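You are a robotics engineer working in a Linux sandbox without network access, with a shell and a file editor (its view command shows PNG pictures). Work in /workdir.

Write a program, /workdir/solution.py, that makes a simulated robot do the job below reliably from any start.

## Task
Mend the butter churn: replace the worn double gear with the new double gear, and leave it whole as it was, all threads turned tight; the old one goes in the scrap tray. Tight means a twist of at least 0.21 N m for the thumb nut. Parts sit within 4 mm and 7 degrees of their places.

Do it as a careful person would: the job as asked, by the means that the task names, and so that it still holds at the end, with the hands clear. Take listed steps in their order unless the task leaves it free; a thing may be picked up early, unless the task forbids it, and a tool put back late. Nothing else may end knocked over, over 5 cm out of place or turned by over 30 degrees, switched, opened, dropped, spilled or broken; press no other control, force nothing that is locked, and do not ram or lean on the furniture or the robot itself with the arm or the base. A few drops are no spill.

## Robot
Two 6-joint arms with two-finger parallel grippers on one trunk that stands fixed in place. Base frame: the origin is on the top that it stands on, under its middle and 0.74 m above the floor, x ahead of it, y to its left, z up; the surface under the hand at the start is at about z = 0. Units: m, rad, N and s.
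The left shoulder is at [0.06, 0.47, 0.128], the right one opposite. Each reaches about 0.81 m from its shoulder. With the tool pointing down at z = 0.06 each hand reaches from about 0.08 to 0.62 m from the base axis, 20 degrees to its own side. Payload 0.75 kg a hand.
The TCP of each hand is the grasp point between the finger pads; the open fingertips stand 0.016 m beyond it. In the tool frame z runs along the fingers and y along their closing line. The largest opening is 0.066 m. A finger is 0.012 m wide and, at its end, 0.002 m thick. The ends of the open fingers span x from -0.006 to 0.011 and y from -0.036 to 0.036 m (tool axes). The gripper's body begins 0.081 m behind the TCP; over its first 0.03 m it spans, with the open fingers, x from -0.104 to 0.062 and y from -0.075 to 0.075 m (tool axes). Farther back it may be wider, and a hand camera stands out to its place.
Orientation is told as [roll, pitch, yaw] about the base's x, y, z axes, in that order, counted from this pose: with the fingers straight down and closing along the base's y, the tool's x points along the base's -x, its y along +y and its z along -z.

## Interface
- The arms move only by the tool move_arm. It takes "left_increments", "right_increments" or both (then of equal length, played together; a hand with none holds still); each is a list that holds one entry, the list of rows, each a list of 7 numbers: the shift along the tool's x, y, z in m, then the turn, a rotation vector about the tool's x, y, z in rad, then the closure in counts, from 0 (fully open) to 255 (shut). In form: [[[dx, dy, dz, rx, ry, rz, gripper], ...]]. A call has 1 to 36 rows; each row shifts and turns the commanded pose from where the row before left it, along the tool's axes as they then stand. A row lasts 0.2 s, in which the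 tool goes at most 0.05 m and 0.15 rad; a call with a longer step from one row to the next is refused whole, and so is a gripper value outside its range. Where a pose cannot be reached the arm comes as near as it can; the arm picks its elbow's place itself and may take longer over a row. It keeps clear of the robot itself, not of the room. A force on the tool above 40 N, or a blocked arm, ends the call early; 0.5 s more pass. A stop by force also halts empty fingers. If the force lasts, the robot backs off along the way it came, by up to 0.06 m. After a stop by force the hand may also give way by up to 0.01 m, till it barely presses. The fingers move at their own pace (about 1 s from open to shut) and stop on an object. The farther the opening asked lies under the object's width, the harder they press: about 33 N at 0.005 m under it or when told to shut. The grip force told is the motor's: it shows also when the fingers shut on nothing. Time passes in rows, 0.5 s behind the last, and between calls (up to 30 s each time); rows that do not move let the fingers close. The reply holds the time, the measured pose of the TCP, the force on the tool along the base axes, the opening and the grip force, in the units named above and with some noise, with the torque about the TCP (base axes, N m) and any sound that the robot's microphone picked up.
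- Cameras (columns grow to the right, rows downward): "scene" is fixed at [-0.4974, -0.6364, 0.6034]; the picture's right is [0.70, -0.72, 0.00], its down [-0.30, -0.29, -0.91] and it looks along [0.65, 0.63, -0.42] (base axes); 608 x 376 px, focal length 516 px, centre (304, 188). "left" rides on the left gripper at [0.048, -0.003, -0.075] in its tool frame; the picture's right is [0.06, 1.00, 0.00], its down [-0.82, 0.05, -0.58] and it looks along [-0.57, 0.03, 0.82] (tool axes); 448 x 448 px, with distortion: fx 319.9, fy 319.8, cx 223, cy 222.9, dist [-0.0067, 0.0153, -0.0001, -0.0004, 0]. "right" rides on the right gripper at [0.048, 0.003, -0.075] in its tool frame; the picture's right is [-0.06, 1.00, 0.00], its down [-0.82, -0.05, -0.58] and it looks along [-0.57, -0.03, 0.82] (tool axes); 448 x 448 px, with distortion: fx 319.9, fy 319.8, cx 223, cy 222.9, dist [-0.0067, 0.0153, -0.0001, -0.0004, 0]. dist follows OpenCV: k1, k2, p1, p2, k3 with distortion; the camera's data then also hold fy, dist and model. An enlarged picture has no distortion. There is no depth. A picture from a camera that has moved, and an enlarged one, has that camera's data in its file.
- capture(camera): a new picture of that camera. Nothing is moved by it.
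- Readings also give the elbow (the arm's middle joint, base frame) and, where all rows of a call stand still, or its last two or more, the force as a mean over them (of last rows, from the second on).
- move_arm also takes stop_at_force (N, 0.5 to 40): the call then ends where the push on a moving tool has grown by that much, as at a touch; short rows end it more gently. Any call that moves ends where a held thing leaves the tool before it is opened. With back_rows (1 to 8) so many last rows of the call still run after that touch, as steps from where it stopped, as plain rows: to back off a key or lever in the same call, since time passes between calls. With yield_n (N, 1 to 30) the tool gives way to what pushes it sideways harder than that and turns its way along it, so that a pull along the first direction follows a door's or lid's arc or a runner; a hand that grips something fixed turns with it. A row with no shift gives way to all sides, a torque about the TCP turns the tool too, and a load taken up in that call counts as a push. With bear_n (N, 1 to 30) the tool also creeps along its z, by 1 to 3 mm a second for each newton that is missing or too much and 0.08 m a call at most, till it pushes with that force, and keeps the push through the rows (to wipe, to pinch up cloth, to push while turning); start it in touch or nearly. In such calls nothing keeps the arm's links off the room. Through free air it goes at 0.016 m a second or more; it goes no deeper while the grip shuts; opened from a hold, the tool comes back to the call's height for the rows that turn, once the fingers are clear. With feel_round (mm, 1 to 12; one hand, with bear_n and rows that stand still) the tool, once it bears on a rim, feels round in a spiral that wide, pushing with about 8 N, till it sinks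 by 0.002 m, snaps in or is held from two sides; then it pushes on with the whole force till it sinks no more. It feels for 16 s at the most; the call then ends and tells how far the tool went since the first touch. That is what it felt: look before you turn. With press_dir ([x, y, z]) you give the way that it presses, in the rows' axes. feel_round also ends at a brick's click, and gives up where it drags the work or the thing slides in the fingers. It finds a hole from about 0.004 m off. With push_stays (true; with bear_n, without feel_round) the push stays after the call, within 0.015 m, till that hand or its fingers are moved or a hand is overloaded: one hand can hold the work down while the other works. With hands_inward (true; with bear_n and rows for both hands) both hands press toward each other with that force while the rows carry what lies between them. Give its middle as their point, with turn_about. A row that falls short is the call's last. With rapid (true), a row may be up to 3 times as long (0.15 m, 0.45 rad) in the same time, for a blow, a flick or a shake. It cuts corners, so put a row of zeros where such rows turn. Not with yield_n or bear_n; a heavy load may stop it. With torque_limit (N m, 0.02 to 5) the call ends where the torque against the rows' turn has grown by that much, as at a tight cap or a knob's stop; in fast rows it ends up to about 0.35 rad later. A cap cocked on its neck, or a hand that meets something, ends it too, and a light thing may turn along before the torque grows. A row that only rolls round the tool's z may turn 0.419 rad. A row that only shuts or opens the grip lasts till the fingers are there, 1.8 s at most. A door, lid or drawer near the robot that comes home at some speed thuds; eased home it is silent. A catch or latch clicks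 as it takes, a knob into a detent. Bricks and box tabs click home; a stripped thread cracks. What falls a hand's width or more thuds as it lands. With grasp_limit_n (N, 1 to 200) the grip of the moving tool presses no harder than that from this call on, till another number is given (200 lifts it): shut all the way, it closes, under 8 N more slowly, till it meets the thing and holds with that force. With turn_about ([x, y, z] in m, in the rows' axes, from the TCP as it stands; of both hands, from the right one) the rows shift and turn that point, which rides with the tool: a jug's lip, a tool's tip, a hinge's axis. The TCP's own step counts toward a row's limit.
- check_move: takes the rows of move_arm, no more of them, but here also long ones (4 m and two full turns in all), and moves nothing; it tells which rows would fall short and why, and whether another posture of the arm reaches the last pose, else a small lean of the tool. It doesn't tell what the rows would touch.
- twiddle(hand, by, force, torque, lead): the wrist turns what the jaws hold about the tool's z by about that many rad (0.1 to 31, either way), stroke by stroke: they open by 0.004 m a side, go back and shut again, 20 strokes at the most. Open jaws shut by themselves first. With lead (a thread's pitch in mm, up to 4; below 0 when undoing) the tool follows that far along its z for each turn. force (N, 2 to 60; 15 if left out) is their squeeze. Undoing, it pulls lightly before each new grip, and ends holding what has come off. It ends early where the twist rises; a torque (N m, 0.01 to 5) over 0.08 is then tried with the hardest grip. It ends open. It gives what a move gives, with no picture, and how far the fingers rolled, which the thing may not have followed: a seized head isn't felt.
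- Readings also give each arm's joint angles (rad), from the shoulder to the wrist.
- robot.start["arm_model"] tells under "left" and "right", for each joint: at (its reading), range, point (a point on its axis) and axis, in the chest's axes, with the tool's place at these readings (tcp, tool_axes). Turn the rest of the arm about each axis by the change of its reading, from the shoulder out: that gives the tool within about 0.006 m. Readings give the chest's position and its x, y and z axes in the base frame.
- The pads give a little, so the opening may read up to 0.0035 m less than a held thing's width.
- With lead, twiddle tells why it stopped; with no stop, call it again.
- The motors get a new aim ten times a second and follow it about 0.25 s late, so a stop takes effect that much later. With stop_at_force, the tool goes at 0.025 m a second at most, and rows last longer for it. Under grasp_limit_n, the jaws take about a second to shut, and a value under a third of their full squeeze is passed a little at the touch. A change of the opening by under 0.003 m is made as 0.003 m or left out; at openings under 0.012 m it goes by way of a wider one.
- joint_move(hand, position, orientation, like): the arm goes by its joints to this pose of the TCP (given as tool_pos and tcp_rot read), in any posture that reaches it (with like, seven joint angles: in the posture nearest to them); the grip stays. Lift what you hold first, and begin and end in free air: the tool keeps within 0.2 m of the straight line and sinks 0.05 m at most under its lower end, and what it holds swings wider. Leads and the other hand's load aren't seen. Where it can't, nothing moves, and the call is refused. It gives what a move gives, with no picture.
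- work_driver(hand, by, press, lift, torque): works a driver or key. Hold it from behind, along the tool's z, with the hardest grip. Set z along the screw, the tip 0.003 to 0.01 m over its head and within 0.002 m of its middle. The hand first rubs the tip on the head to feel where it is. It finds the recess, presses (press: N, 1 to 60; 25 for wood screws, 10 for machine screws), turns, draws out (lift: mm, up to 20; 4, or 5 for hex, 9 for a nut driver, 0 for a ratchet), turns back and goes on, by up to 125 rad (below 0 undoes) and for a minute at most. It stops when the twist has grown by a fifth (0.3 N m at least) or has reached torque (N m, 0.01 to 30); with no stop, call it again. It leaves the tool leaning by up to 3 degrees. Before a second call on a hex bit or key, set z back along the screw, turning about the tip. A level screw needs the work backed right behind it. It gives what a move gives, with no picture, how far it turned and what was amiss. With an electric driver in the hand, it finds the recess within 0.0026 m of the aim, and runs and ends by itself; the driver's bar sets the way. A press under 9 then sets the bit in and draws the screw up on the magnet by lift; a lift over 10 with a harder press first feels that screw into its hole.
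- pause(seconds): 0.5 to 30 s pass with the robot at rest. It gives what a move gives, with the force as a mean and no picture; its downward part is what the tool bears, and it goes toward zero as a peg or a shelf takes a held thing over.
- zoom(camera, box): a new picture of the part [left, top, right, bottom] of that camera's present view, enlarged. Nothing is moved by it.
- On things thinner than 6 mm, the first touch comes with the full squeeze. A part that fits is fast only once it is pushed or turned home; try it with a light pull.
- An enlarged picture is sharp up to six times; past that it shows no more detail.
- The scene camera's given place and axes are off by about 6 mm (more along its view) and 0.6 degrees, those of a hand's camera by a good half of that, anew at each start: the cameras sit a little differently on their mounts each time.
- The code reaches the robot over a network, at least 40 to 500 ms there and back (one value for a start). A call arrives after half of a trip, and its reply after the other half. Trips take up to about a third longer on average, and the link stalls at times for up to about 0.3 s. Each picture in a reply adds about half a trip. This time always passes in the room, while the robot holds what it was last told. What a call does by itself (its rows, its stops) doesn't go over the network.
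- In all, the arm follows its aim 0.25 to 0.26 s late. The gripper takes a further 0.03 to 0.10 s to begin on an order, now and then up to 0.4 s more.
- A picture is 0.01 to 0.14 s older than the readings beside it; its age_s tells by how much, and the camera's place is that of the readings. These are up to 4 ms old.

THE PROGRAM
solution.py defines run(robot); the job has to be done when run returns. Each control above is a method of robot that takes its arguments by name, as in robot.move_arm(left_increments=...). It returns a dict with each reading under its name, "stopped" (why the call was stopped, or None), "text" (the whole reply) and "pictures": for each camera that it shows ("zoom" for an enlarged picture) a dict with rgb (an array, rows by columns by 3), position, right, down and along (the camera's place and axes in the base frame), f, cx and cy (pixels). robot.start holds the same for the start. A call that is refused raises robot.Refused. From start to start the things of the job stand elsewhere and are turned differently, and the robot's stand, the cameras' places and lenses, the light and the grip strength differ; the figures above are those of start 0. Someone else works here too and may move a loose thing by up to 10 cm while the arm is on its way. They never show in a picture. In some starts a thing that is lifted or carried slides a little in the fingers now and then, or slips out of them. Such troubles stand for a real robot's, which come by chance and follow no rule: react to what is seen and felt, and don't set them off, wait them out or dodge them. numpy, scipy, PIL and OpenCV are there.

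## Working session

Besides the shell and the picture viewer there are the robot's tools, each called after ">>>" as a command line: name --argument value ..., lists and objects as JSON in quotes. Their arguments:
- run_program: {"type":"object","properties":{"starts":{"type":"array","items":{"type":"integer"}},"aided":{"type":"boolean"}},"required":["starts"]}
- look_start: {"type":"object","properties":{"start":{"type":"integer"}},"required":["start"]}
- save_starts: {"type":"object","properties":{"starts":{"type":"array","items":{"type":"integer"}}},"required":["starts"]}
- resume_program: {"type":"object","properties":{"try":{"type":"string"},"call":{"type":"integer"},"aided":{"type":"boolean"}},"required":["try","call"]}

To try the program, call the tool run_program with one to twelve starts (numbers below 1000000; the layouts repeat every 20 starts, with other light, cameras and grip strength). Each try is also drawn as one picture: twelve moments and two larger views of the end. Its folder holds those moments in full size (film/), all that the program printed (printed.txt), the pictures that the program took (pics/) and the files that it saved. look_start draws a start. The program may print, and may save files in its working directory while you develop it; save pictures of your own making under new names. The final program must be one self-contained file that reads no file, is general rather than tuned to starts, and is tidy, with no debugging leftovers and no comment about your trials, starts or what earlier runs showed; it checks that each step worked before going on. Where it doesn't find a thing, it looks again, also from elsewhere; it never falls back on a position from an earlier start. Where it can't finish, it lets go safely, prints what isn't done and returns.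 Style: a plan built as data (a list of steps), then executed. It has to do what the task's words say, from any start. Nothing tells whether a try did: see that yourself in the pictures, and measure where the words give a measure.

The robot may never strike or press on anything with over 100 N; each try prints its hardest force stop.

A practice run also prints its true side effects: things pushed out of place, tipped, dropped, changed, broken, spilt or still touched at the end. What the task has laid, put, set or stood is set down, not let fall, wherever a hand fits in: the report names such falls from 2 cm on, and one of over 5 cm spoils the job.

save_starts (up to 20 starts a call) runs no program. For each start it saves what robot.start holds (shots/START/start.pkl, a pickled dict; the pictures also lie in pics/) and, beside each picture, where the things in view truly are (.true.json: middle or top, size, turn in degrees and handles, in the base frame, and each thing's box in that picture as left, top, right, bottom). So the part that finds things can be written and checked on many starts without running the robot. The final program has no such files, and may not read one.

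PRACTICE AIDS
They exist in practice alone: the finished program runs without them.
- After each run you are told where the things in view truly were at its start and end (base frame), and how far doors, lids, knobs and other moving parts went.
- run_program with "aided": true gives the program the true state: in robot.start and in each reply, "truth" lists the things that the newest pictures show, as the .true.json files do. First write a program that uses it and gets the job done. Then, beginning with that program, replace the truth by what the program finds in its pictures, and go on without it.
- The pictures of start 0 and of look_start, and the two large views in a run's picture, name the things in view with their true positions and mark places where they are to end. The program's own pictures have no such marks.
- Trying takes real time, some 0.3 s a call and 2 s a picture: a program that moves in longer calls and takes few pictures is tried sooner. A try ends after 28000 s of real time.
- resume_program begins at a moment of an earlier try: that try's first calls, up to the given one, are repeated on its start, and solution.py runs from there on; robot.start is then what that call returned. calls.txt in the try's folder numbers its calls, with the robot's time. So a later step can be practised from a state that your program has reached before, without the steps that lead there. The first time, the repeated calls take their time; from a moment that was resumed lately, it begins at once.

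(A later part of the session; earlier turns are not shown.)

```bash
cd /workdir; cat src/h_job.py
```

```text
# ---------------------------------------------------------------- handling the parts

TRIES = 4
TRAY_FLOOR = 4 * MM
SPARE = ('cap', 'crank', 'collar', 'first nut', 'second nut', 'new gear')   # may be cleared away, in this order
PITCH, THREAD = 1.25 * MM, 7 * MM   # of the nuts, and how far they rise till they are off
TWISTS = (.3, .3, .27, .24)         # N m, asked for in turn in case the fingers slip
ROLL = 2.85                         # how far the wrist is rolled either way


class Job(Planner):
    """The steps of the job, and the handling that they are made of."""

    # -- taking

    def reach_for(self, part, goals=(), hands=()):
        """Puts the open fingers of a hand round the part, and returns that hand."""
        for _ in range(TRIES):
            hand, grip = self.choose_grip(part, goals, hands)
            part.grip, hover = grip, part.hover(grip)
            hand.set_opening(grip.opening)
            self.blocked.append((hand, part.T @ grip.T))
            self.travel(hand, hand.posture(backed(part.T @ grip.T, hover)))
            if self.check(hand, part):
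                tool = part.T @ grip.T
                hand.go(backed(tool, hover - 8 * MM), step=.01)
                if hand.go(tool, step=.005, stop_at_force=10):
                    hand.settle(tool, 1 * MM)
                    self.blocked.pop()
                    return hand
                hand.go(backed(tool, hover), step=.01)
        raise Failed(f'the fingers do not get round the {part.name}')

    def lift(self, hand, part, height):
        """Shuts the fingers on a part and draws it out by that much."""
        on, start = part.on, hand.T
        hand.grip(0, grasp_limit_n=200)
        if abs(hand.opening - part.grip.width) < 2.5 * MM:
            part.put(part.T, hand)
            part.place[1, 3] -= apply(part.place @ part.grip.T, PADS)[1]
            hand.hold = hand.opening
            if hand.go(backed(hand.T, height), step=.005, stop_at_force=15):
                return
            hand.go(start, step=.005, stop_at_force=5, touching=True)
        self.let_go(hand, part, on)
        raise Failed(f'the {part.name} does not come away')

    def take(self, part, goals=(), hands=()):
        """Lifts a part off the table or the churn, and returns the hand that has it."""
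        if part.on not in self.hands:
            hand = self.reach_for(part, goals, hands)
            clear = 15 * MM if part.grip.proper else part.hover(part.grip)
            self.lift(hand, part, part.free if part.on is self.churn else clear)
        return part.on

    def fetch(self, part, target, goals):
        """Gets a part into a hand that reaches a goal on the target, by way of the table if need be.

        The goals are poses in the target's frame. Returns the hand and its goal.
        """
        for _ in range(2 * TRIES):
            places = [target.T @ goal for goal in goals]
            hand, grip = self.choose_grip(part, places)
            place = self.choose_goal(hand, part, grip, places)
            if place is None:
                self.make_room(hand, part, grip, self.other(hand))
                self.park(self.take(part, hands=[hand]), part, self.other(hand))
            elif part.on is not hand:
                self.take(part, places)
            else:
                return hand, inv(target.T) @ place
        raise Failed(f'no hand can bring the {part.name} to its place')

    # -- putting down

    def bring(self, hand, part, goal, height):
        """Carries a part to that height over a goal, or as near as the arm gets."""
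        q = hand.posture(goal @ inv(part.place))
        way_up = [] if q is None else hand.ascent(q, hand.forward(q)[2, 3] + height)
        self.travel(hand, way_up[-1] if way_up else None)

    def glance(self, hand, part, target):
        """Looks at the part in the hand and at its target, and tells whether that is in its place."""
        view = hand.look()
        self.see(view, part)
        there = self.see(view, target)
        if there and target is self.churn and part.follows:
            self.see(view, self.things[part.follows])
        return there

    def offer(self, part, target, goals, height):
        """Brings a part, well held, to that height over one of its goals. Returns the hand and that goal."""
        for _ in range(TRIES):
            hand, goal = self.fetch(part, target, goals)
            self.bring(hand, part, target.T @ goal, height)
            if not self.glance(hand, part, target):
                self.find(target)
            elif part.grip_of(hand).fit_for_use:
                return hand, goal
        raise Failed(f'the {part.name} is not brought to the {target.name}')

    def touch_down(self, hand, part, goal):
        """Lowers the part till it stands, and tells whether that was at the height of the goal."""
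        if hand.go(raised(goal, 15 * MM) @ inv(part.place), step=.008):
            for _ in range(2):
                hand.go(raised(goal, -12 * MM) @ inv(part.place), step=.002, stop_at_force=4, touching=True)
                if -9 * MM < part.T[2, 3] - goal[2, 3] < 5 * MM:
                    return True
        hand.go(raised(goal, .04) @ inv(part.place), step=.01)
        return False

    def let_go(self, hand, part, on):
        """Opens the fingers, draws back from the part and makes sure where it has stayed."""
        grip = part.grip_of(hand)
        part.put(part.T, on)
        hand.grip(grip.opening)
        hand.go(backed(hand.T, part.hover(grip)), step=.01)
        if part.upright:
            self.check(hand, part)
        else:
            self.find(part)

    def make_room(self, hand, part, grip, taker=None):
        """A free place for the part; where there is none, the other hand first clears parts over to its side."""
        other = self.other(hand)
        goal = self.free_place(hand, part, grip, taker)
        for spare in [self.things[name] for name in SPARE]:
            if (goal is None and spare.on is None and spare is not part and part.on is not hand
                    and length((spare.middle - hand.shoulder)[:2]) < .58 and self.gets_at(other, spare, spare.T)):
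                self.park(self.take(spare, hands=[other]), spare)
                goal = self.free_place(hand, part, grip, taker)
        if goal is None:
            raise Failed(f'there is no room on the table for the {part.name}')
        return goal

    def park(self, hand, part, taker=None):
        goal = self.make_room(hand, part, part.grip_of(hand), taker)
        self.bring(hand, part, goal, .04)
        self.see(hand.look(), part)
        if not self.touch_down(hand, part, goal):
            self.room.bare &= length(self.room.cells - goal[:3, 3]) > .03
            raise Failed(f'the {part.name} found no level place on the table')
        self.let_go(hand, part, None)

    # -- fitting

    def seat_of(self, part):
        """The pose in the churn in which a part belongs, turned to mesh with the one that it follows."""
        lead = self.things.get(part.follows)
        return part.seat @ yawed(part.ratio * wrapped(yaw_of(lead.place), lead.period) if lead else 0)

    def insert(self, part, short=0.):
        """Slides a part down onto its pin, shaft or studs, to within short of its seat, and keeps hold of it."""
        seat = self.seat_of(part)
        turns = np.arange(0, 2 * np.pi, part.period or 30 * DEG) if part.period < np.pi else [0]
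        hand, goal = self.offer(part, self.churn, [seat @ yawed(turn) for turn in turns], part.free + 5 * MM)
        turn = inv(seat) @ goal

        def tool(height):
            return self.churn.T @ raised(self.seat_of(part), height) @ turn @ inv(part.place)

        def still_high():
            return (inv(self.churn.T @ part.seat) @ part.T)[2, 3]

        hand.go(tool(part.free), step=.005)
        for _ in range(TRIES):
            hand.go(tool(part.snug + 3.5 * MM), step=.005, stop_at_force=10)
            self.glance(hand, part, self.churn)
            hand.settle(tool(part.snug + 3 * MM), .5 * MM)
            hand.go(tool(part.snug + 1.5 * MM), step=.003)
            for wiggle in range(4):
                hand.go(tool(short - 6 * MM), step=.003, stop_at_force=5, touching=True)
                if still_high() < short + 2.5 * MM:
                    return hand
                if wiggle < 3:
                    hand.wiggle((1.5 + wiggle) * MM, part.play)
            hand.go(raised(hand.T, part.free - still_high()), step=.005)
        raise Failed(f'the {part.name} does not go on')

    def check_seated(self, part):
        off = inv(part.seat) @ part.place
        if part.on is not self.churn or length(off[:3, 3]) > 2.5 * MM or tilt_of(off) > 5 * DEG:
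            raise Failed(f'the {part.name} is not in its seat')

    def in_tray(self, part):
        return part.on not in self.hands and self.tray.distances(part.middle - 10 * MM * UP)[0] < 0

    # -- threads

    @staticmethod
    def lift_of(nut):
        return nut.place[2, 3] - nut.seat[2, 3]

    def roll_range(self, hand):
        """How far the wrist can roll either way without coming near the trunk."""
        envelope = self.envelope(hand, self.group(self.churn))
        least = min(10 * MM, envelope.of_tool(hand.T) - 2 * MM)
        ends = []
        for way in (-1, 1):
            roll = hand.q[5]
            while way * roll < ROLL and envelope.of_tool(hand.forward(np.r_[hand.q[:5], roll + way * .15])) > least:
                roll = np.clip(roll + way * .15, -ROLL, ROLL)
            ends.append(roll)
        if ends[1] - ends[0] < .6:
            raise Failed(f'the {hand.side} hand has no room to turn')
        return ends

    def regrip(self, hand, nut, roll, squeeze):
        """Opens, rolls the wrist to that angle, looks at the nut and takes it again."""
        hand.grip(nut.grip.opening)
        hand.send(hand.roll(roll - hand.q[5]))
        view = hand.look()
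        if self.see(view, self.churn):
            self.see(view, nut)
        grip = nut.grips[0].T
        hand.settle(nut.T @ yawed(yaw_of(hand.T @ inv(nut.T @ grip))) @ grip, .8 * MM)
        hand.grip(0, grasp_limit_n=squeeze)
        if abs(hand.opening - nut.grip.width) > 3 * MM:
            self.let_go(hand, nut, self.churn)
            raise Failed(f'the {nut.name} is not between the fingers')

    def turn(self, hand, nut, roll, **how):
        """Turns the nut by rolling the wrist to that angle; returns the turn and whether nothing stopped it."""
        start, height = hand.q[5], self.lift_of(nut)

        def rise(angle):
            return np.clip(height - angle * PITCH / (2 * np.pi), 0, THREAD) - height

        done = hand.send(hand.roll(roll - start, rise(roll - start)), **how)
        nut.place = raised(nut.place, rise(hand.q[5] - start))
        return hand.q[5] - start, done

    # -- the steps

    def reserve_room(self, name):
        part = self.things[name]
        hand, grip = self.choose_grip(part)
        self.reserved[part] = self.make_room(hand, part, grip)

    def lay_aside(self, name):
        part = self.things[name]
        for _ in range(2 * TRIES):
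            if part.on is None and self.handy(part):
                self.reserved.pop(part, None)
                return
            self.reserve_room(name)
            self.park(self.take(part), part)
        raise Failed(f'the {name} does not stand free')

    def unscrew(self, name):
        nut = self.things[name]
        if nut.on is self.churn:
            self.reserve_room(name)
            hand = self.reach_for(nut)
            low, high = self.roll_range(hand)
            left = ((THREAD - self.lift_of(nut)) / PITCH + .6) * 2 * np.pi
            while left > 0:
                self.regrip(hand, nut, high, 200)
                turned, ran_free = self.turn(hand, nut, low)
                left += turned
                if not ran_free and turned > -.5:
                    self.let_go(hand, nut, self.churn)
                    raise Failed(f'the {name} does not turn')
            self.lift(hand, nut, nut.free - THREAD)
        self.lay_aside(name)

    def scrap(self, name):
        part = self.things[name]
        if not self.in_tray(part):
            goals = [pose(TRAY_FLOOR * UP) @ yawed(k * np.pi / 4) for k in range(8)]
            hand, goal = self.offer(part, self.tray, goals, .07)
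            if self.touch_down(hand, part, levelled(self.tray.T) @ goal):
                self.let_go(hand, part, self.tray)
        if not self.in_tray(part):
            raise Failed(f'the {name} is not in the tray')

    def fit(self, name):
        part = self.things[name]
        self.let_go(self.insert(part), part, self.churn)
        self.check_seated(part)

    def screw_on(self, name):
        nut = self.things[name]
        if nut.on is self.churn:
            hand = self.reach_for(nut)
        else:
            hand = self.insert(nut, short=THREAD)
            nut.put(nut.T, self.churn)
            hand.grip(nut.grip.opening)
        low, high = self.roll_range(hand)
        left = (THREAD / PITCH + 4) * 2 * np.pi
        while left > 0:
            self.regrip(hand, nut, low, 12)
            turned, ran_free = self.turn(hand, nut, high, torque_limit=.1)
            left -= max(turned, 1)
            if not ran_free:
                self.regrip(hand, nut, (low + high) / 2, 200)
                if any(hand.twist(torque, PITCH) for torque in TWISTS):
                    break
        self.let_go(hand, nut, self.churn)
        self.check_seated(nut)
        if left <= 0:
            raise Failed(f'the {name} does not get tight')

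    # -- when something has gone wrong

    def carried(self):
        return [part for part in self.things.values() if part.on in self.hands]

    def write_off_drops(self):
        for part in self.carried():
            hand = part.on
            if not hand.hold:
                part.put(part.T, None)
                part.missing = True
                hand.grip(MAX_OPENING)

    def take_stock(self):
        """Sets down what the hands carry, and finds whatever has gone astray."""
        self.write_off_drops()
        for part in self.carried():
            self.park(part.on, part)
        for thing in self.things.values():
            if thing.missing:
                self.find(thing)

    def withdraw(self):
        """Lowers what is still carried onto whatever is under it, lets go and takes the hands away."""
        self.write_off_drops()
        for part in self.carried():
            hand = part.on
            self.busy = hand
            hand.go(raised(hand.T, -part.middle[2]), step=.005, stop_at_force=5, touching=True)
            part.put(part.T, None)
            hand.grip(part.grip.opening)
        self.rest()
```

```bash
cd /workdir; cat src/f_senses.py
```

```text
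# ---------------------------------------------------------------- knowing where things are

SEEN, KNOWN = .55, .67   # the share of its edges that has to show of a thing in its place, and of one that is sought
SLACK = dict(loose=np.r_[4 * MM, 4 * MM, 2 * MM, .7 * DEG, .7 * DEG, 3 * DEG],
             seated=np.r_[1 * MM, 1 * MM, 1 * MM, .7 * DEG, .7 * DEG, 3 * DEG],
             lying=np.r_[6 * MM, 6 * MM, 6 * MM, 2 * DEG, 2 * DEG, 6 * DEG], leaning=(10 * MM, 15 * DEG),
             held=(2 * MM, 1.5 * DEG), churn=(4 * MM, 1 * DEG), wide=(6 * MM, 4 * DEG), unknown=(15 * MM, 5 * DEG))
SURVEY = [(.16, 10), (.2, 45), (.32, 50), (.32, 80), (.16, 75), (.18, 115)]   # distance and bearing from the shoulder
SIGHTINGS = [(.26, 0, 0), (.24, 70, 0), (.24, -70, .03), (.24, 0, .12)]   # distance, turn and lean for calibrating
LEDGES = dict(bridge=36 * MM, plate=142 * MM, churn=22 * MM)   # the level faces on which a part can come to lie
SWEEPS = 14
HIGH = .36


class Scene:
    """Keeps track of the things, finds them in pictures and moves the hands about between them."""

    def __init__(self, robot):
        self.hands = [Hand(robot, side) for side in ('left', 'right')]
        self.things = things_of_the_job()
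        self.churn, self.tray = self.things['churn'], self.things['scrap tray']
        self.room = Room(self.hands)
        self.busy = None

    def group(self, thing):
        return [other for other in self.things.values() if other.on is thing] + [thing]

    def items(self, but=()):
        """Shape and pose of all things whose place is known."""
        unknown = [member for thing in self.things.values() if thing.place is None for member in self.group(thing)]
        return [thing.item for thing in self.things.values() if thing not in [*but, *unknown]]

    def over_seat(self, part, T):
        """Tells whether a part in that pose is on its pin, its shaft or its studs."""
        off = inv(self.churn.T @ part.seat) @ T
        return length(off[:2, 3]) < 5 * MM and -6 * MM < off[2, 3] < part.free and tilt_of(off) < 10 * DEG

    # -- getting about

    def envelope(self, hand, but=()):
        load = self.group(hand)[:-1]
        return Envelope(hand, self.room.obstacles(self.items([*but, *load])), hand.opening,
                        [(part.shape, part.place) for part in load])

    def high_posture(self, hand, distance, angle):
        return hand.hanging(distance, -np.sign(hand.shoulder[1]) * angle * DEG, HIGH)

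    def travel(self, hand, q):
        """Brings a hand to a posture by the lowest way that is clear, with the other hand out of the way."""
        if q is None:
            raise Failed(f'the {hand.side} hand does not reach')
        if self.busy not in (None, hand):
            self.rest()
        self.busy, envelope = hand, self.envelope(hand)
        heights, routes = [*np.arange(max(hand.T[2, 3], hand.forward(q)[2, 3]), HIGH, .025), HIGH], []
        for height, (up, across, down) in ((z, route) for z in heights for route in hand.routes(q, z)):
            routes.append((min(map(envelope.of_arm, across)) - .01 * height, up + across + down))
            if routes[-1][0] > .75 * ROOMY:
                break
        clearance, path = max(routes, key=lambda pair: pair[0])
        if clearance < -8 * MM:
            raise Failed(f'the {hand.side} hand has no clear way')
        if not hand.follow(path, **(dict(step=.01, stop_at_force=20) if clearance < 0 else {})):
            raise Failed(f'the {hand.side} hand was stopped on its way')

    def rest(self):
        if self.busy:
            self.travel(self.busy, self.high_posture(self.busy, .2, 0))
        self.busy = None

    def look_at(self, hand, point, distance, turn=0., lean=0., past=()):
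        """A picture of a point, taken past the given items, or None where the hand gets no such picture."""
        envelope = self.envelope(hand)
        for q in hand.vantages(point, distance, turn, lean):
            eye = apply(hand.forward(q), hand.mount[:3, 3])
            if envelope.of_arm(q) > 15 * MM and not hidden(eye, point[None], past).any():
                self.travel(hand, q)
                return hand.look()
        return None

    def other(self, hand):
        return self.hands[hand is self.hands[0]]

    def nearest(self, point):
        return sorted(self.hands, key=lambda hand: length(hand.shoulder - point))

    def survey(self, hands):
        """Pictures of the whole table, taken as they are asked for."""
        for hand, place in product(hands, SURVEY):
            self.travel(hand, self.high_posture(hand, *place))
            yield hand.look()

    # -- seeing

    def parted(self, view, thing):
        """A thing with all that is on it, as a rigid group, and all else that may hide it."""
        group = self.group(thing)
        return ([(member.shape, pose() if member is thing else member.place) for member in group],
                self.items(but=group) + view.fingers)

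    def see(self, view, thing):
        """Tells whether a thing is about where it is thought to be, and if so notes just where."""
        rigid, others = self.parted(view, thing)
        kind = ('churn' if thing is self.churn else 'loose' if thing.on is None
                else 'held' if thing.on in self.hands else 'seated')
        guess = righted(thing.T, rigid[0][0].middle) if thing.upright and kind != 'held' else thing.T
        found = match(view, rigid, guess, others, SLACK[kind], (3, 2, 1, .7))
        if found.score < .75:
            turns = np.arange(4) * thing.period / 4 if 0 < thing.period < 1 else [0]
            guesses = [guess @ yawed(turn) for turn in turns]
            if kind == 'held':
                pads, line = apply(thing.on.T, PADS), thing.on.T[:3, 1]
                guesses += [nudged(guess, np.r_[0, 0, 0, line * swing * DEG], pads) for swing in range(-28, 29, 8)]
            again = search(view, rigid, guesses, others, 30, SLACK['wide'])
            found = again if again.score > found.score + .1 else found
        there = found.score > SEEN and found.count > (150 if thing is self.churn else 20)
        if there:
            thing.put(found.T, thing.on)
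        return there

    def recognise_churn(self, view, spot, yaws):
        """The best fit of the churn near a spot on the table, turned by about one of these yaws or the other way."""
        rigid, others = self.parted(view, self.churn)
        plain = [item for item in rigid if item[0] in (PLATE, BRIDGE, NUT, CRANK)]
        guesses = [pose(spot + z * UP) @ yawed(yaw) for yaw in yaws for z in (-.012, .012)]
        rough = search(view, plain, guesses, others, 40, SLACK['unknown'], tries=4).T
        fits = [match(view, rigid, rough @ yawed(yaw), others, (4 * MM, 2 * DEG), (3, 2, 1, .7)) for yaw in (0, np.pi)]
        return max(fits, key=lambda fit: fit.score)

    def recognise(self, view, thing, spot):
        """The fits of a thing that lies near a spot, in whatever way, that are to be believed."""
        if thing is self.churn:
            fits = [self.recognise_churn(view, spot, np.arange(0, np.pi, 10 * DEG))]
            return [fit for fit in fits if fit.score > KNOWN]
        (rigid, others), rough = self.parted(view, thing), view.halved()
        fits = [search(view, rigid, [pose(spot + z * UP) @ T for T in poses for z in (-.004, .004)],
                       others, 22, SLACK['lying'], 6, rough) for poses in thing.ways_to_lie()]
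        fits = [fit for fit in fits if abs(apply(fit.T, thing.shape.corners)[:, 2].min() - spot[2]) < 12 * MM]
        if isinstance(thing, Part) and all(fit.score < .8 for fit in fits):
            guesses = [pose(spot) @ T for T in thing.ways_to_lean()]
            fits.append(search(view, rigid, guesses, others, 22, SLACK['leaning'], 20, rough))
        return [fit for fit in fits if fit.score > KNOWN and self.plausible(view, thing, fit)]

    def plausible(self, view, thing, fit):
        """Tells whether a fit rests on a good part of the thing's edges, and keeps it out of other things."""
        if isinstance(thing, Part) and self.over_seat(thing, fit.T):
            return fit.count > 35
        cores = apply(fit.T, thing.shape.middles)
        inside = [shape.distances(apply(inv(T), cores)) < -3 * MM
                  for shape, T in self.items(but=self.group(thing)) + self.room.body if not shape.hollow]
        whole = len(view.edges([(thing.shape, fit.T)])[0])
        return fit.count > max(25, .4 * whole) and np.any([cores[:, 2] < -8 * MM, *inside], axis=0).mean() < .3

    def agreement(self, views, thing, T):
        """How well pictures from several sides bear out a pose; below zero they don't."""
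        total = 0
        for view in views:
            rigid, others = self.parted(view, thing)
            fit = search(view, rigid, [T], others, 12, SLACK['lying'], tries=1)
            total += fit.evidence if fit.score > SEEN and fit.count > 20 else -np.inf
        return total

    # -- searching

    def mark_of(self, thing):
        """The shape by which a thing is picked out from afar."""
        return PLATE if thing is self.churn else thing.shape

    def floors(self, thing):
        """The ledges and the table, on which a thing may lie, each as its height and a test for points on it."""
        for name, z in LEDGES.items() if isinstance(thing, Part) and thing.place is not None else ():
            ledge = self.things[name]
            if ledge is not thing and ledge.upright:
                yield (ledge.T[2, 3] + z,
                       lambda P: ledge.shape.distances(apply(inv(ledge.T), P) * [1, 1, 0] + (z - MM) * UP) < 0)
        yield 0., lambda P: self.room.at(ndimage.binary_erosion(self.room.open), P)

    def telltales(self, view, thing):
        """For each pixel that may show the thing, the height of the floor behind it; for the others, -1."""
        tint = self.mark_of(thing).tint
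        if not isinstance(thing, Part):
            return ndimage.binary_opening(view.tints[tint], iterations=2) - 1.
        known, heights = self.items(but=[thing]) + self.room.body + view.fingers, np.full(view.sharp.shape, -1.)
        edged = view.sharp & ~view.cover([item for item in known if item[0].hollow], 10)
        if tint:
            edged &= ndimage.binary_dilation(view.tints[tint], iterations=2)
        for z, on_floor in self.floors(thing):
            P = view.at_height(view.grid, z)
            bare = on_floor(P)
            bare[bare] = ~hidden(view.eye, P[bare] + 4 * MM * UP, known)
            bare = np.kron(bare.reshape(view.grid.shape[:2]), np.ones((2, 2)))
            heights[edged & (ndimage.distance_transform_edt(bare) > 5)] = z
        return heights

    def spots(self, views, thing):
        """Places where pictures show what may be the thing, each with its picture, the likeliest first."""
        shape, found = self.mark_of(thing), []
        area, rise = ConvexHull(shape.corners[:, :2]).volume, shape.middle[2]
        for view in views:
            for pixel, size, fullness, z in blobs(self.telltales(view, thing)):
                spot, right, down = view.at_height(pixel + [[0, 0], [1, 0], [0, 1]], z + rise) - rise * UP
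                share = size * length(np.cross(right - spot, down - spot)) / area
                if .15 < share < 6 and length(self.nearest(spot)[0].shoulder - spot) < .65:
                    doubt = abs(np.log(share)) - 2 * np.log(min(fullness, 4)) + 3 * length(spot - view.eye)
                    found.append((doubt, spot, view))
        return [entry[1:] for entry in sorted(found, key=lambda entry: entry[0])]

    def picture_of(self, thing, point, distance, turn=0.):
        """A picture of a point where a thing is sought, by the nearest hand that gets a clear view, or None."""
        for hand in self.nearest(point):
            if not hand.hold:
                hand.set_opening(MAX_OPENING)
            view = self.look_at(hand, point, distance, turn, past=self.items(but=self.group(thing)))
            if view:
                if thing is not self.churn:
                    self.see(view, self.churn)
                return view
        return None

    def sweep(self, thing):
        """Pictures of ever less likely places, beginning round where a thing last was."""
        known, cells = self.items(but=self.group(thing)), self.room.cells
        points = [cells[::2, ::2][self.room.free(known)[::2, ::2] > 0] if not z else
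                  (cells + z * UP)[on_floor(cells.reshape(-1, 3) + z * UP).reshape(cells.shape[:2])][::3]
                  for z, on_floor in self.floors(thing)]
        P = np.vstack(points) + 8 * MM * UP
        chance = (length((P - thing.middle)[:, :2]) + .06) ** -2.5
        neighbours = length(P[:, None, :2] - P[:, :2]) < .07
        for k in range(SWEEPS):
            target = P[(chance * (neighbours @ chance)).argmax()]
            chance[length(P - target) < .03] *= .2
            view = self.picture_of(thing, target, .28, k % 3 * 120 * DEG)
            if view:
                chance[view.unhidden(P, known + view.fingers) & (length(P - view.eye) < .42)] *= .08
                yield view

    def leads(self, thing, views):
        """Spots where a thing may be: as the pictures show, where it last was, round there, and anywhere."""
        yield from (spot for spot, _ in self.spots(views, thing)[:4])
        loose, pictures = isinstance(thing, Part), self.survey(self.hands)
        if thing.place is not None:
            last = thing.middle * [1, 1, 0]
            if loose and length((apply(self.churn.T, thing.seat[:3, 3]) - last)[:2]) < .06:
                yield apply(self.churn.T, thing.seat[:3, 3]) + 4 * MM * UP
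            yield last + UP * next((z for z, on_floor in self.floors(thing) if on_floor(last[None])), 0.)
            pictures = chain(self.sweep(thing), pictures)
        for view in pictures:
            yield from (spot for spot, _ in self.spots([view], thing)[:3])
        if loose:
            for turn in np.arange(8) * np.pi / 4:
                yield apply(self.churn.T, np.array([82 * np.cos(turn), 58 * np.sin(turn), 22]) * MM)
            yield from (apply(self.tray.T, [x, 0, 0]) for x in (-.02, .02))

    def look_closely(self, thing, spot, turn):
        """Tells whether a thing is at a spot, as seen from two sides, and if so notes how it lies."""
        shape, views, fits = self.mark_of(thing), [], []
        distance = .115 + .7 * length(np.ptp(shape.corners[:, :2], axis=0))
        for side in (turn, turn + 80 * DEG):
            view = self.picture_of(thing, spot + shape.middle[2] * UP, distance, side)
            if view:
                views.append(view)
                closer = [other for other, _ in self.spots([view], thing) if 8 * MM < length(other - spot) < .05]
                fits += [fit for there in [spot, *closer[:1]] for fit in self.recognise(view, thing, there)]
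            if not fits:
                return False
            spot = np.r_[apply(max(fits, key=lambda fit: fit.evidence).T, shape.middle)[:2], spot[2]]
        support, T = max(((self.agreement(views, thing, fit.T), fit.T) for fit in fits), key=lambda pair: pair[0])
        if support > 0:
            thing.put(T, self.churn if isinstance(thing, Part) and self.over_seat(thing, T) else None)
        return support > 0

    def find(self, thing, views=()):
        """Follows all leads, each twice at most, till the thing is found."""
        thing.missing, tried = True, []
        for spot in self.leads(thing, views):
            visits = sum(length(spot - other) < .02 for other in tried)
            tried.append(spot)
            if visits < 2 and self.look_closely(thing, spot, -visits * 80 * DEG):
                thing.missing = False
                return
        raise Lost(f'the {thing.name} is not to be found')

    def check(self, hand, part):
        """Looks at a part and at what it is on, and tells whether both are in place. What isn't is searched for."""
        view = hand.look()
        for thing in filter(None, (part.on, part)):
            if not self.see(view, thing):
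                self.find(thing)
                return False
        return True

    # -- first look

    def look_round(self):
        """Finds the things, maps the table and learns how the arms and cameras differ from their readings."""
        views = list(self.survey(self.hands))
        for hand in self.hands:
            own = [view for view in views if view.hand is hand]
            hand.find_balance(own)
            if not any(hand.find_mount(view) for view in own[::-1]):
                raise Failed(f'the {hand.side} camera does not show its fingers')
        views = [view.hand.place(view) for view in views]
        self.find_churn(views)
        self.room.chart(views, self.items())
        views = [view.hand.place(view) for view in views + self.calibrate()]
        self.room.chart(views, self.items())
        self.find(self.tray, views)
        self.room.chart(views, self.items())
        self.find(self.things['new gear'], views)
        self.room.chart(views, self.items())

    def find_churn(self, views):
        """Finds the churn without going near it, for the readings are still rough."""
        again = (entry for view in self.survey(self.hands) for entry in self.spots([view], self.churn))
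        for spot, view in chain(self.spots(views, self.churn), again):
            for found in self.recognise(view, self.churn, spot):
                return self.churn.put(levelled(found.T), None)
        raise Failed('the churn is not to be found')

    def calibrate(self):
        """Lets each hand look at the churn from several sides, and returns the pictures."""
        calibration, views = Calibration(self.hands, PLATE.middle), []
        for hand in self.nearest(self.churn.T[:3, 3]):
            count = 0
            for distance, turn, lean in SIGHTINGS * 2:
                view = self.look_at(hand, apply(self.churn.T, .16 * UP), distance, turn * DEG, lean)
                if view is None:
                    continue
                views.append(view)
                here, yaws = self.churn.T[:3, 3] * [1, 1, 0], yaw_of(self.churn.T) + np.array([-6, 0, 6]) * DEG
                spots = [here] + [spot for spot, _ in self.spots([view], self.churn) if length(spot - here) < .12]
                fits = (self.recognise_churn(view, spot, yaws) for spot in spots)
                found = next((fit for fit in fits if fit.score > KNOWN), None)
                if found:
                    self.churn.put(levelled(calibration.add(view, found)), None)
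                    count += 1
                if count == len(SIGHTINGS):
                    break
            if count < 2:
                raise Failed(f'the {hand.side} camera does not make out the churn')
        return views
```

```bash
cd /workdir; cat dev/dev.py | head -120; cat dev/show.sh; ls runs/038_start114 | head -20; grep -n -i -E 'stopped|force' runs/038_start114/calls.txt | head -5; head -5 runs/038_start114/calls.txt
```

```text
# ================================================================ DEV
import pickle, time, os, sys, traceback
from copy import copy
from PIL import Image
np.set_printoptions(precision=2, suppress=True, linewidth=200)
LOG, MOVES, DEV = [], [], dict(step='', job=None)
def dump(): pickle.dump(LOG, open('log.pkl', 'wb')); pickle.dump(MOVES, open('moves.pkl', 'wb'))
def notes(r): return [l for l in r['text'].split('\n') if not l.startswith(('left_', 'right_', 'chest', 'clock', 'truth')) and 'joints allow' not in l]
def truth(r, name): return [x for x in r.get('truth', []) if x['name'] == name]
def mmdeg(d): return np.r_[d[:3] * 1e3, np.degrees(d[3:])]
def caller(k=2):
    f = sys._getframe(k); names = []
    while f and len(names) < 3 and f.f_code.co_name not in ('carry_out', 'run2'):
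        if not f.f_code.co_name.startswith(('_', '<')) and f.f_code.co_name not in ('follow',): names.append(f.f_code.co_name)
        f = f.f_back
    return '<'.join(names)
_send = Hand.send
def _logged(self, rows, **how):
    e = dict(side=self.side, q0=self.q.copy(), aim=self.aim.copy(), sag=self.sag.copy(), rows=np.array(rows), how=how, bias=self.bias.copy(), who=caller(), step=DEV['step'])
    try: ok = _send(self, rows, **how)
    except Failed:
        print('    LOST #%d' % self.robot._n, self.T[:3, 3] * 1e3, self.opening, notes(self.reply)); raise
    r = self.reply
    e.update(q=self.q.copy(), ok=ok, t=r['clock'], F=self.reading('contact_force'), M=self.reading('moment'), w=self.opening); MOVES.append(e)
    miss = mmdeg(gap(self.T, DEV.pop('goal'))) if 'goal' in DEV else ''
    n = ' | '.join(x[:110] for x in notes(r) if not x.startswith('stops so far')).replace('the force on the tool changed by as much as was asked; the commanded pose now lie', 'F')
    print('    %s #%d t%.0f %s p' % (self.side[0], self.robot._n, r['clock'], e['who']), self.T[:3, 3] * 1e3, 'r%.2f' % self.q[5], 'miss', miss, 'F', e['F'], 'Mz %.2f w%.1f' % (e['M'][2], self.opening * 1e3), n)
    return ok
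Hand.send = _logged
_twist = Hand.twist
def _tw(self, *a):
    g = self.reading('grip_force'); ok = _twist(self, *a); print('    TWIST', a[0], ok, 'grip', g, notes(self.reply), 'yaws', [x['yaw'] for n in ('thumb nut', 'gear bridge') for x in truth(self.reply, n)]); return ok
Hand.twist = _tw
_follow = Hand.follow
def _f(self, path, *a, **k):
    DEV['goal'] = self.forward(path[-1]); return _follow(self, path, *a, **k)
Hand.follow = _f
def state(job):
    nm = lambda on: None if on is None else getattr(on, 'name', None) or on.side
    return dict(v=2, hands=[{k: copy(getattr(h, k)) for k in ('bias', 'mount', 'balance', 'aim', 'sag', 'closure', 'q', 'opening', 'hold')} for h in job.hands],
                extra={n: (t.missing, (t.grip.T, t.grip.width, t.grip.proper) if isinstance(t, Part) else None) for n, t in job.things.items()},
                things={n: (nm(t.on), copy(t.place)) for n, t in job.things.items()}, room={k: getattr(job.room, k).copy() for k in ('bare', 'table', 'strange')}, busy=nm(job.busy), reserved={p.name: T.copy() for p, T in job.reserved.items()})
def restore(job, s, pose_too=False):
    if 'v' not in s:
        s['v'] = 1
        for k in ('bias', 'aim', 'sag', 'q'): s['hands'][0][k][5] *= -1
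    if s['v'] == 1:
        s['v'] = 2; sh = pose([.6e-3, 0, 0])
        for d in s['hands']: d['mount'] = sh @ d['mount']; d['bias'][6] -= .6e-3
        for n, (on, place) in s['things'].items():
            if on in ('left', 'right'): s['things'][n] = (on, sh @ place)
    for n, (missing, g) in s.get('extra', {}).items():
        job.things[n].missing = missing
        if g: job.things[n].grip = Grip(*g)
    by = lambda n: None if n is None else job.things.get(n) or job.hands[n == 'right']
    for h, d in zip(job.hands, s['hands']):
        for k, v in d.items():
            if pose_too or k not in ('q', 'opening'): setattr(h, k, copy(v))
    for n, (on, place) in s['things'].items():
        job.things[n].on, job.things[n].place = by(on), copy(place)
    for k, v in s.get('room', {}).items(): setattr(job.room, k, v.copy())
    job.busy = by(s['busy']); job.reserved = {by(n): T for n, T in s.get('reserved', {}).items()}
_call = Hand.call
def _c(self, control, **a):
    r = _call(self, control, **a)
    if control == 'capture': DEV['truth'] = r.get('truth', [])
    return r
Hand.call = _c
_look = Hand.look
def _l(self):
    v = _look(self); v.no = len(LOG); s = state(DEV['job']); s.pop('room')
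    LOG.append(dict(tag=DEV['step'], who=caller(), side=self.side, rgb=v.rgb, T=v.T, focal=v.focal, centre=v.centre, lens=v.lens, fingers=[T for _, T in v.fingers], q=v.q, state=s, fits=[], call=self.robot._n, truth=DEV.get('truth')))
    return v
Hand.look = _l
_see = Scene.see
def _s(self, view, thing):
    before = thing.T.copy(); DEV['fits'] = []; ok = _see(self, view, thing)
    if DEV.get('quiet'): return ok
    print('  see[%d]' % view.no, thing.name, ok, ' '.join('%.2f/%d' % (m.score, m.count) for m in DEV['fits']), 'change', mmdeg(gap(thing.T, before, PLATE.middle if thing is self.churn else (0, 0, 0))),
          *(('place', mmdeg(gap(thing.place, getattr(thing, 'seat', np.eye(4))))) if thing.on is self.churn else ('tilt %.1f z %.1f' % (tilt_of(thing.T) / DEG, thing.T[2, 3] * 1e3),)))
    LOG[view.no]['fits'].append((thing.name, thing.T.copy(), ok)); return ok
Scene.see = _s
_match, _search = match, search
def match(*a, **k):
    m = _match(*a, **k)
    if not DEV.get('in'): DEV.setdefault('fits', []).append(m)
    return m
def search(*a, **k):
    DEV['in'] = True; m = _search(*a, **k); DEV['in'] = False; DEV.setdefault('fits', []).append(m); return m
_rec = Scene.recognise
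_recc = Scene.recognise_churn
Scene.recognise_churn = lambda self, view, spot, yaws: _r(self, view, self.churn, spot, yaws)
def _r(self, view, thing, spot, yaws=None):
    if thing is self.churn and yaws is None: return _rec(self, view, thing, spot)
    DEV['fits'] = []; res = _rec(self, view, thing, spot) if yaws is None else _recc(self, view, spot, yaws)
    f = res if yaws is not None else max(res or DEV['fits'], key=lambda m: m.evidence)
    if DEV.get('quiet'): return res
    print('  recognise[%d]' % view.no, thing.name, spot * 1e3, ' '.join('%.2f/%d' % (m.score, m.count) for m in DEV['fits']), f.T[:3, 3] * 1e3, 'yaw %.1f tilt %.1f' % (yaw_of(f.T) / DEG, tilt_of(f.T) / DEG), len(res) if yaws is None else '')
    LOG[view.no]['fits'].append((thing.name, f.T.copy(), f.score > KNOWN)); return res
Scene.recognise = _r
def draw(view, items, others=(), scale=1):
    im = cv2.resize(view.rgb, None, fx=scale, fy=scale, interpolation=cv2.INTER_CUBIC)
    for k, it in enumerate(items):
        P, _ = view.edges([it], [x for j, x in enumerate(items) if j != k] + list(others), 3.0)
        for u, v in (view.project(P) + .5) * scale - .5:
            cv2.circle(im, (int(round(u * 16)), int(round(v * 16))), 8, [(0, 255, 0), (0, 255, 255), (255, 0, 255), (0, 0, 255), (255, 255, 0)][k % 5], -1, cv2.LINE_AA, 4)
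    return im
_Job_init = Job.__init__
def _ji(self, robot):
    _Job_init(self, robot); DEV['job'] = self
    if RESUME:
        restore(self, pickle.load(open(RESUME, 'rb')))
Job.__init__ = _ji
_carry = carry_out
def carry_out(job, *step):
    DEV['step'] = ' '.join(step); t = time.time(); c = time.process_time(); n = job.hands[0].robot._n
    pickle.dump(state(job), open('state_%04d.pkl' % n, 'wb'))
    print('==', DEV['step'], 'from call', n)
#!/bin/sh
# show.sh run from to
sed -n "/== $2/,/== ${3:-NONE}/p" runs/$1/out.txt | sed 's/  */ /g; s/\[ /[/g; s/ \]/]/g; s/stopped in row \([0-9]*\) ([a-z]* hand): the force on the tool changed.*/STOP\1/; s/<insert<fit//; s/<insert<screw_on//; s/<screw_on//' | cut -c1-${W:-190}
calls.txt
film
film.png
log.pkl
moves.pkl
out.txt
pics
printed.txt
solution.py
start.pkl
state_0001.pkl
state_0051.pkl
state_0063.pkl
state_0081.pkl
state_0091.pkl
state_0099.pkl
state_0101.pkl
state_0111.pkl
state_0115.pkl
state_0181.pkl
1 2.4 s move_arm
2 2.9 s capture
3 6.4 s move_arm
4 6.9 s capture
5 9.7 s move_arm
```

```bash
cd /workdir; grep -E '^(==|DROP|FOUND|GIVEN|[a-z])' runs/038_start118/out.txt | cut -c1-160 | head -120; cat dev/slip.py
```

```text
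== look_round from call 1
FOUND scrap tray views 20:22 at [141.  13.  11.] tilt 0 None truth none
FOUND new gear views 22:24 at [ 41. 162.  11.] tilt 0 None truth off [ 0. -3.  0.] tilt 0
bias
== reserve_room bridge from call 51
== lay_aside cap from call 51
DROP cap from [  82. -226.  226.] call 61
lay_aside cap: forced slip
FOUND cap views 25:27 at [  82. -226.  210.] tilt 1 churn truth off [-1. -2.  1.] tilt 0
== lay_aside crank from call 79
DROP crank from [ 160. -152.  268.] call 90
lay_aside crank: forced slip
FOUND crank views 31:33 at [ 156. -151.   33.] tilt 23 None truth off [-0. -1. -0.] tilt 23
== lay_aside collar from call 110
DROP collar from [ 183. -138.  250.] call 119
lay_aside collar: forced slip
FOUND collar views 37:40 at [ 220. -148.    3.] tilt 0 None truth none
== unscrew first nut from call 126
DROP first nut from [208. -91. 232.] call 191
unscrew first nut: forced slip
FOUND first nut views 49:51 at [208. -89.   5.] tilt 1 None truth none
== unscrew second nut from call 196
DROP second nut from [ 127. -241.  259.] call 261
unscrew second nut: forced slip
FOUND second nut views 60:62 at [ 128. -240.  148.] tilt 0 None truth none
unscrew second nut: the part slipped out of the right hand
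FOUND second nut views 64:66 at [ 258. -476.    7.] tilt 0 None truth none
== lay_aside bridge from call 281
DROP bridge from [ 154. -267.  242.] call 291
lay_aside bridge: forced slip
FOUND bridge views 67:71 at [ 215. -274.   18.] tilt 180 None truth none
FOUND bridge views 73:75 at [225.  39.  16.] tilt 72 None truth off [ 0. -1. -1.] tilt 75
FOUND bridge views 77:79 at [124. 268.  13.] tilt 13 None truth off [3. 2. 5.] tilt 0
== lay_aside crank gear from call 337
DROP crank gear from [ 182. -299.  226.] call 348
lay_aside crank gear: forced slip
FOUND crank gear views 80:84 at [ 229. -336.   30.] tilt 0 None truth off [-1. -1. -1.] tilt 0
== scrap worn gear from call 357
DROP worn gear from [ 95. -71. 231.] call 368
scrap worn gear: forced slip
FOUND worn gear views 85:87 at [ 98. -66.  10.] tilt 1 None truth off [ 0. -1.  1.] tilt 0
== fit new gear from call 386
DROP new gear from [ 40. 160.  40.] call 397
fit new gear: forced slip
FOUND new gear views 91:93 at [ 43. 162.  11.] tilt 0 None truth off [ 0. -3.  0.] tilt 0
== fit crank gear from call 434
DROP crank gear from [ 225. -322.  228.] call 446
fit crank gear: forced slip
FOUND crank gear views 101:103 at [ 225. -322.   27.] tilt 0 None truth off [-2. -2.  2.] tilt 0
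== fit bridge from call 470
DROP bridge from [133. 258.  63.] call 482
fit bridge: forced slip
FOUND bridge views 108:112 at [116. 192.  17.] tilt 179 None truth none
fit bridge: the part slipped out of the left hand
FOUND bridge views 113:115 at [168. 271.  17.] tilt 179 None truth off [ 2. -2.  1.] tilt 180
FOUND bridge views 117:119 at [112. 242.  13.] tilt 76 None truth off [ 2. -2.  2.] tilt 75
FOUND bridge views 121:123 at [120. 271.  13.] tilt 75 None truth off [ 1. -2.  2.] tilt 75
FOUND bridge views 125:127 at [123. 275.  13.] tilt 75 None truth off [ 1. -2.  2.] tilt 75
FOUND bridge views 129:131 at [121. 274.  12.] tilt 76 None truth off [ 1. -2.  3.] tilt 75
FOUND bridge views 133:135 at [115. 241.  17.] tilt 26 None truth off [-6. -0.  1.] tilt 0
FOUND bridge views 136:138 at [115. 241.  17.] tilt 26 None truth off [-6.  0.  1.] tilt 0
FOUND bridge views 139:141 at [115. 241.  17.] tilt 26 None truth off [-6.  0.  1.] tilt 0
FOUND bridge views 142:144 at [115. 241.  17.] tilt 26 None truth off [-6. -0.  1.] tilt 0
FOUND bridge views 145:147 at [115. 241.  17.] tilt 26 None truth off [-6. -0.  1.] tilt 0
fit bridge: the fingers do not get round the bridge
FOUND bridge views 148:150 at [115. 241.  17.] tilt 26 None truth off [-6.  0.  1.] tilt 0
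FOUND bridge views 151:153 at [115. 241.  17.] tilt 26 None truth off [-6. -0.  1.] tilt 0
fit bridge: the part slipped out of the right hand
FOUND bridge views 158:160 at [216.  31.  15.] tilt 76 None truth off [-0. -2. -0.] tilt 75
FOUND bridge views 162:164 at [123. 274.  13.] tilt 68 None truth off [ 1. -1.  2.] tilt 75
fit bridge: the part slipped out of the left hand
FOUND bridge views 166:168 at [121. 249.  13.] tilt 76 None truth off [ 1. -2.  2.] tilt 75
FOUND bridge views 170:172 at [124. 272.  13.] tilt 68 None truth off [-0. -0.  2.] tilt 75
FOUND bridge views 174:176 at [125. 272.  13.] tilt 13 None truth off [2. 2. 5.] tilt 0
== set_on second nut from call 764
DROP second nut from [ 122. -298.  238.] call 778
set_on second nut: forced slip
FOUND second nut views 184:188 at [ 206. -420.    6.] tilt 0 None truth off [-1. -3.  2.] tilt 0
set_on second nut: the right hand was stopped on its way
set_on second nut: the right hand was stopped on its way
== set_on first nut from call 812
set_on first nut: the part slipped out of the right hand
FOUND first nut views 193:195 at [208. -93.   7.] tilt 0 None truth off [-0. -1.  1.] tilt 0
== fit collar from call 844
DROP collar from [  81. -224.  228.] call 853
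fit collar: forced slip
FOUND collar views 200:228 at [137.  10.  14.] tilt 18 None truth none
FOUND collar views 229:234 at [  83. -225.  181.] tilt 0 churn truth off [-1. -2.  2.] tilt 180
fit collar: the collar is out of reach
== fit crank from call 950
fit crank: the part slipped out of the right hand
FOUND crank views 239:241 at [ 171. -128.   21.] tilt 0 None truth off [-0. -1.  0.] tilt 0
== fit cap from call 998
FOUND cap views 247:252 at [ 282. -154.    6.] tilt 0 None truth off [-2. -3.  2.] tilt 0
DROP cap from [ 262. -151.   50.] call 1023
fit cap: forced slip
FOUND cap views 253:255 at [ 229. -163.   10.] tilt 90 None truth off [-1. -2.  1.] tilt 90
FOUND cap views 257:259 at [ 261. -483.    7.] tilt 1 None truth off [-2. -2.  1.] tilt 0
== rest from call 1065

# ---- a forced slip at a random point of the first carry of each step, with the real recovery
TRUE = {'cap': 'crank cap', 'crank': 'churn crank', 'collar': 'crank collar', 'first nut': 'thumb nut', 'second nut': 'thumb nut', 'bridge': 'gear bridge', 'crank gear': 'crank gear', 'worn gear': 'worn double gear', 'new gear': 'new double gear'}
_follow2 = Hand.follow
def _f2(self, path, *a, **k):
    if DEV.get('arm') and self.hold and not k and not a:
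        DEV['arm'] = None; qs = [self.q]
        for q in path: qs += list(np.linspace(qs[-1], q, 5)[1:])
        n = int(DEV['rng'].uniform(0, 1) ** 1.3 * (len(qs) - 1))
        _follow2(self, (path[:(n - 1) // 4] + [qs[n]]) if n else [self.q]); self.grip(self.opening + .004); self.send([self.still()] * 3); self.forget_aim()
        part = DEV['job'].carried()[0]; print('DROP', part.name, 'from', (part.middle * 1e3).round(), 'call', self.robot._n)
        raise Failed('forced slip')
    return _follow2(self, path, *a, **k)
Hand.follow = _f2
def true_near(thing):
    ts = [x for x in DEV.get('truth') or [] if x['name'] == TRUE.get(thing.name)]
    t = min(ts, key=lambda x: length(np.array(x['centre']) - thing.middle), default=None)
    return 'truth none' if t is None else 'truth off %s tilt %d' % (((np.array(t['centre']) - thing.middle) * 1e3).round(), t['tilt'])
_find = Scene.find
def _fi(self, thing, views=()):
    n = len(LOG); _find(self, thing, views)
    print('FOUND', thing.name, 'views %d:%d' % (n, len(LOG)), 'at', (thing.middle * 1e3).round(), 'tilt %.0f' % (tilt_of(thing.T) / DEG), getattr(thing.on, 'name', None), true_near(thing))
Scene.find = _fi
_lift3 = Job.lift
def _li3(self, hand, part, height):
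    if not part.grip.proper: print('PINCH', part.name, hand.side, 'lean %.0f' % (180 - tilt_of(hand.T) / DEG), 'width %.1f' % (part.grip.width * 1e3), 'call', hand.robot._n)
    _lift3(self, hand, part, height)
Job.lift = _li3
_td = Job.touch_down
def _td3(self, hand, part, goal):
    if tilt_of(goal) > .1 or not part.grip.proper: print('DOWN', part.name, hand.side, 'at', (goal[:3, 3] * 1e3).round(), 'tilt %.0f' % (tilt_of(goal) / DEG), 'lean %.0f' % (180 - tilt_of(hand.T) / DEG), 'call', hand.robot._n)
    return _td(self, hand, part, goal)
Job.touch_down = _td3
def set_on(self, name):
    nut = self.things[name]
    if nut.on is not self.churn: self.let_go(self.insert(nut, short=THREAD), nut, self.churn)
Job.set_on = set_on
_take_stock = Job.take_stock
def _ts(self):
    self.write_off_drops(); pickle.dump(state(self), open('state_%04d.pkl' % self.hands[0].robot._n, 'wb')); _take_stock(self)
Job.take_stock = _ts
CHANCE = 1
def _run(robot):
    job = Job(robot); DEV['rng'] = np.random.default_rng(int(abs(robot.start['right_tool_pos'][0]) * 1e4) + len(PLAN)); gone = set()
    for step in PLAN:
        if step[-1] in gone: continue
        step = ('set_on', step[1]) if step[0] == 'screw_on' else step
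        DEV['arm'] = len(step) > 1 and step[0] != 'reserve_room' and DEV['rng'].uniform() < CHANCE
        if not carry_out(job, *step):
            print('GIVEN UP', step); DEV['arm'] = None
            if len(step) < 2: return
            with suppress(Failed): job.withdraw()
            gone.add(step[-1])
            for t in job.things.values():
                if t.missing: t.missing = False; t.put(pose([-.3, 0, -.7]), None); gone.add(t.name)
```

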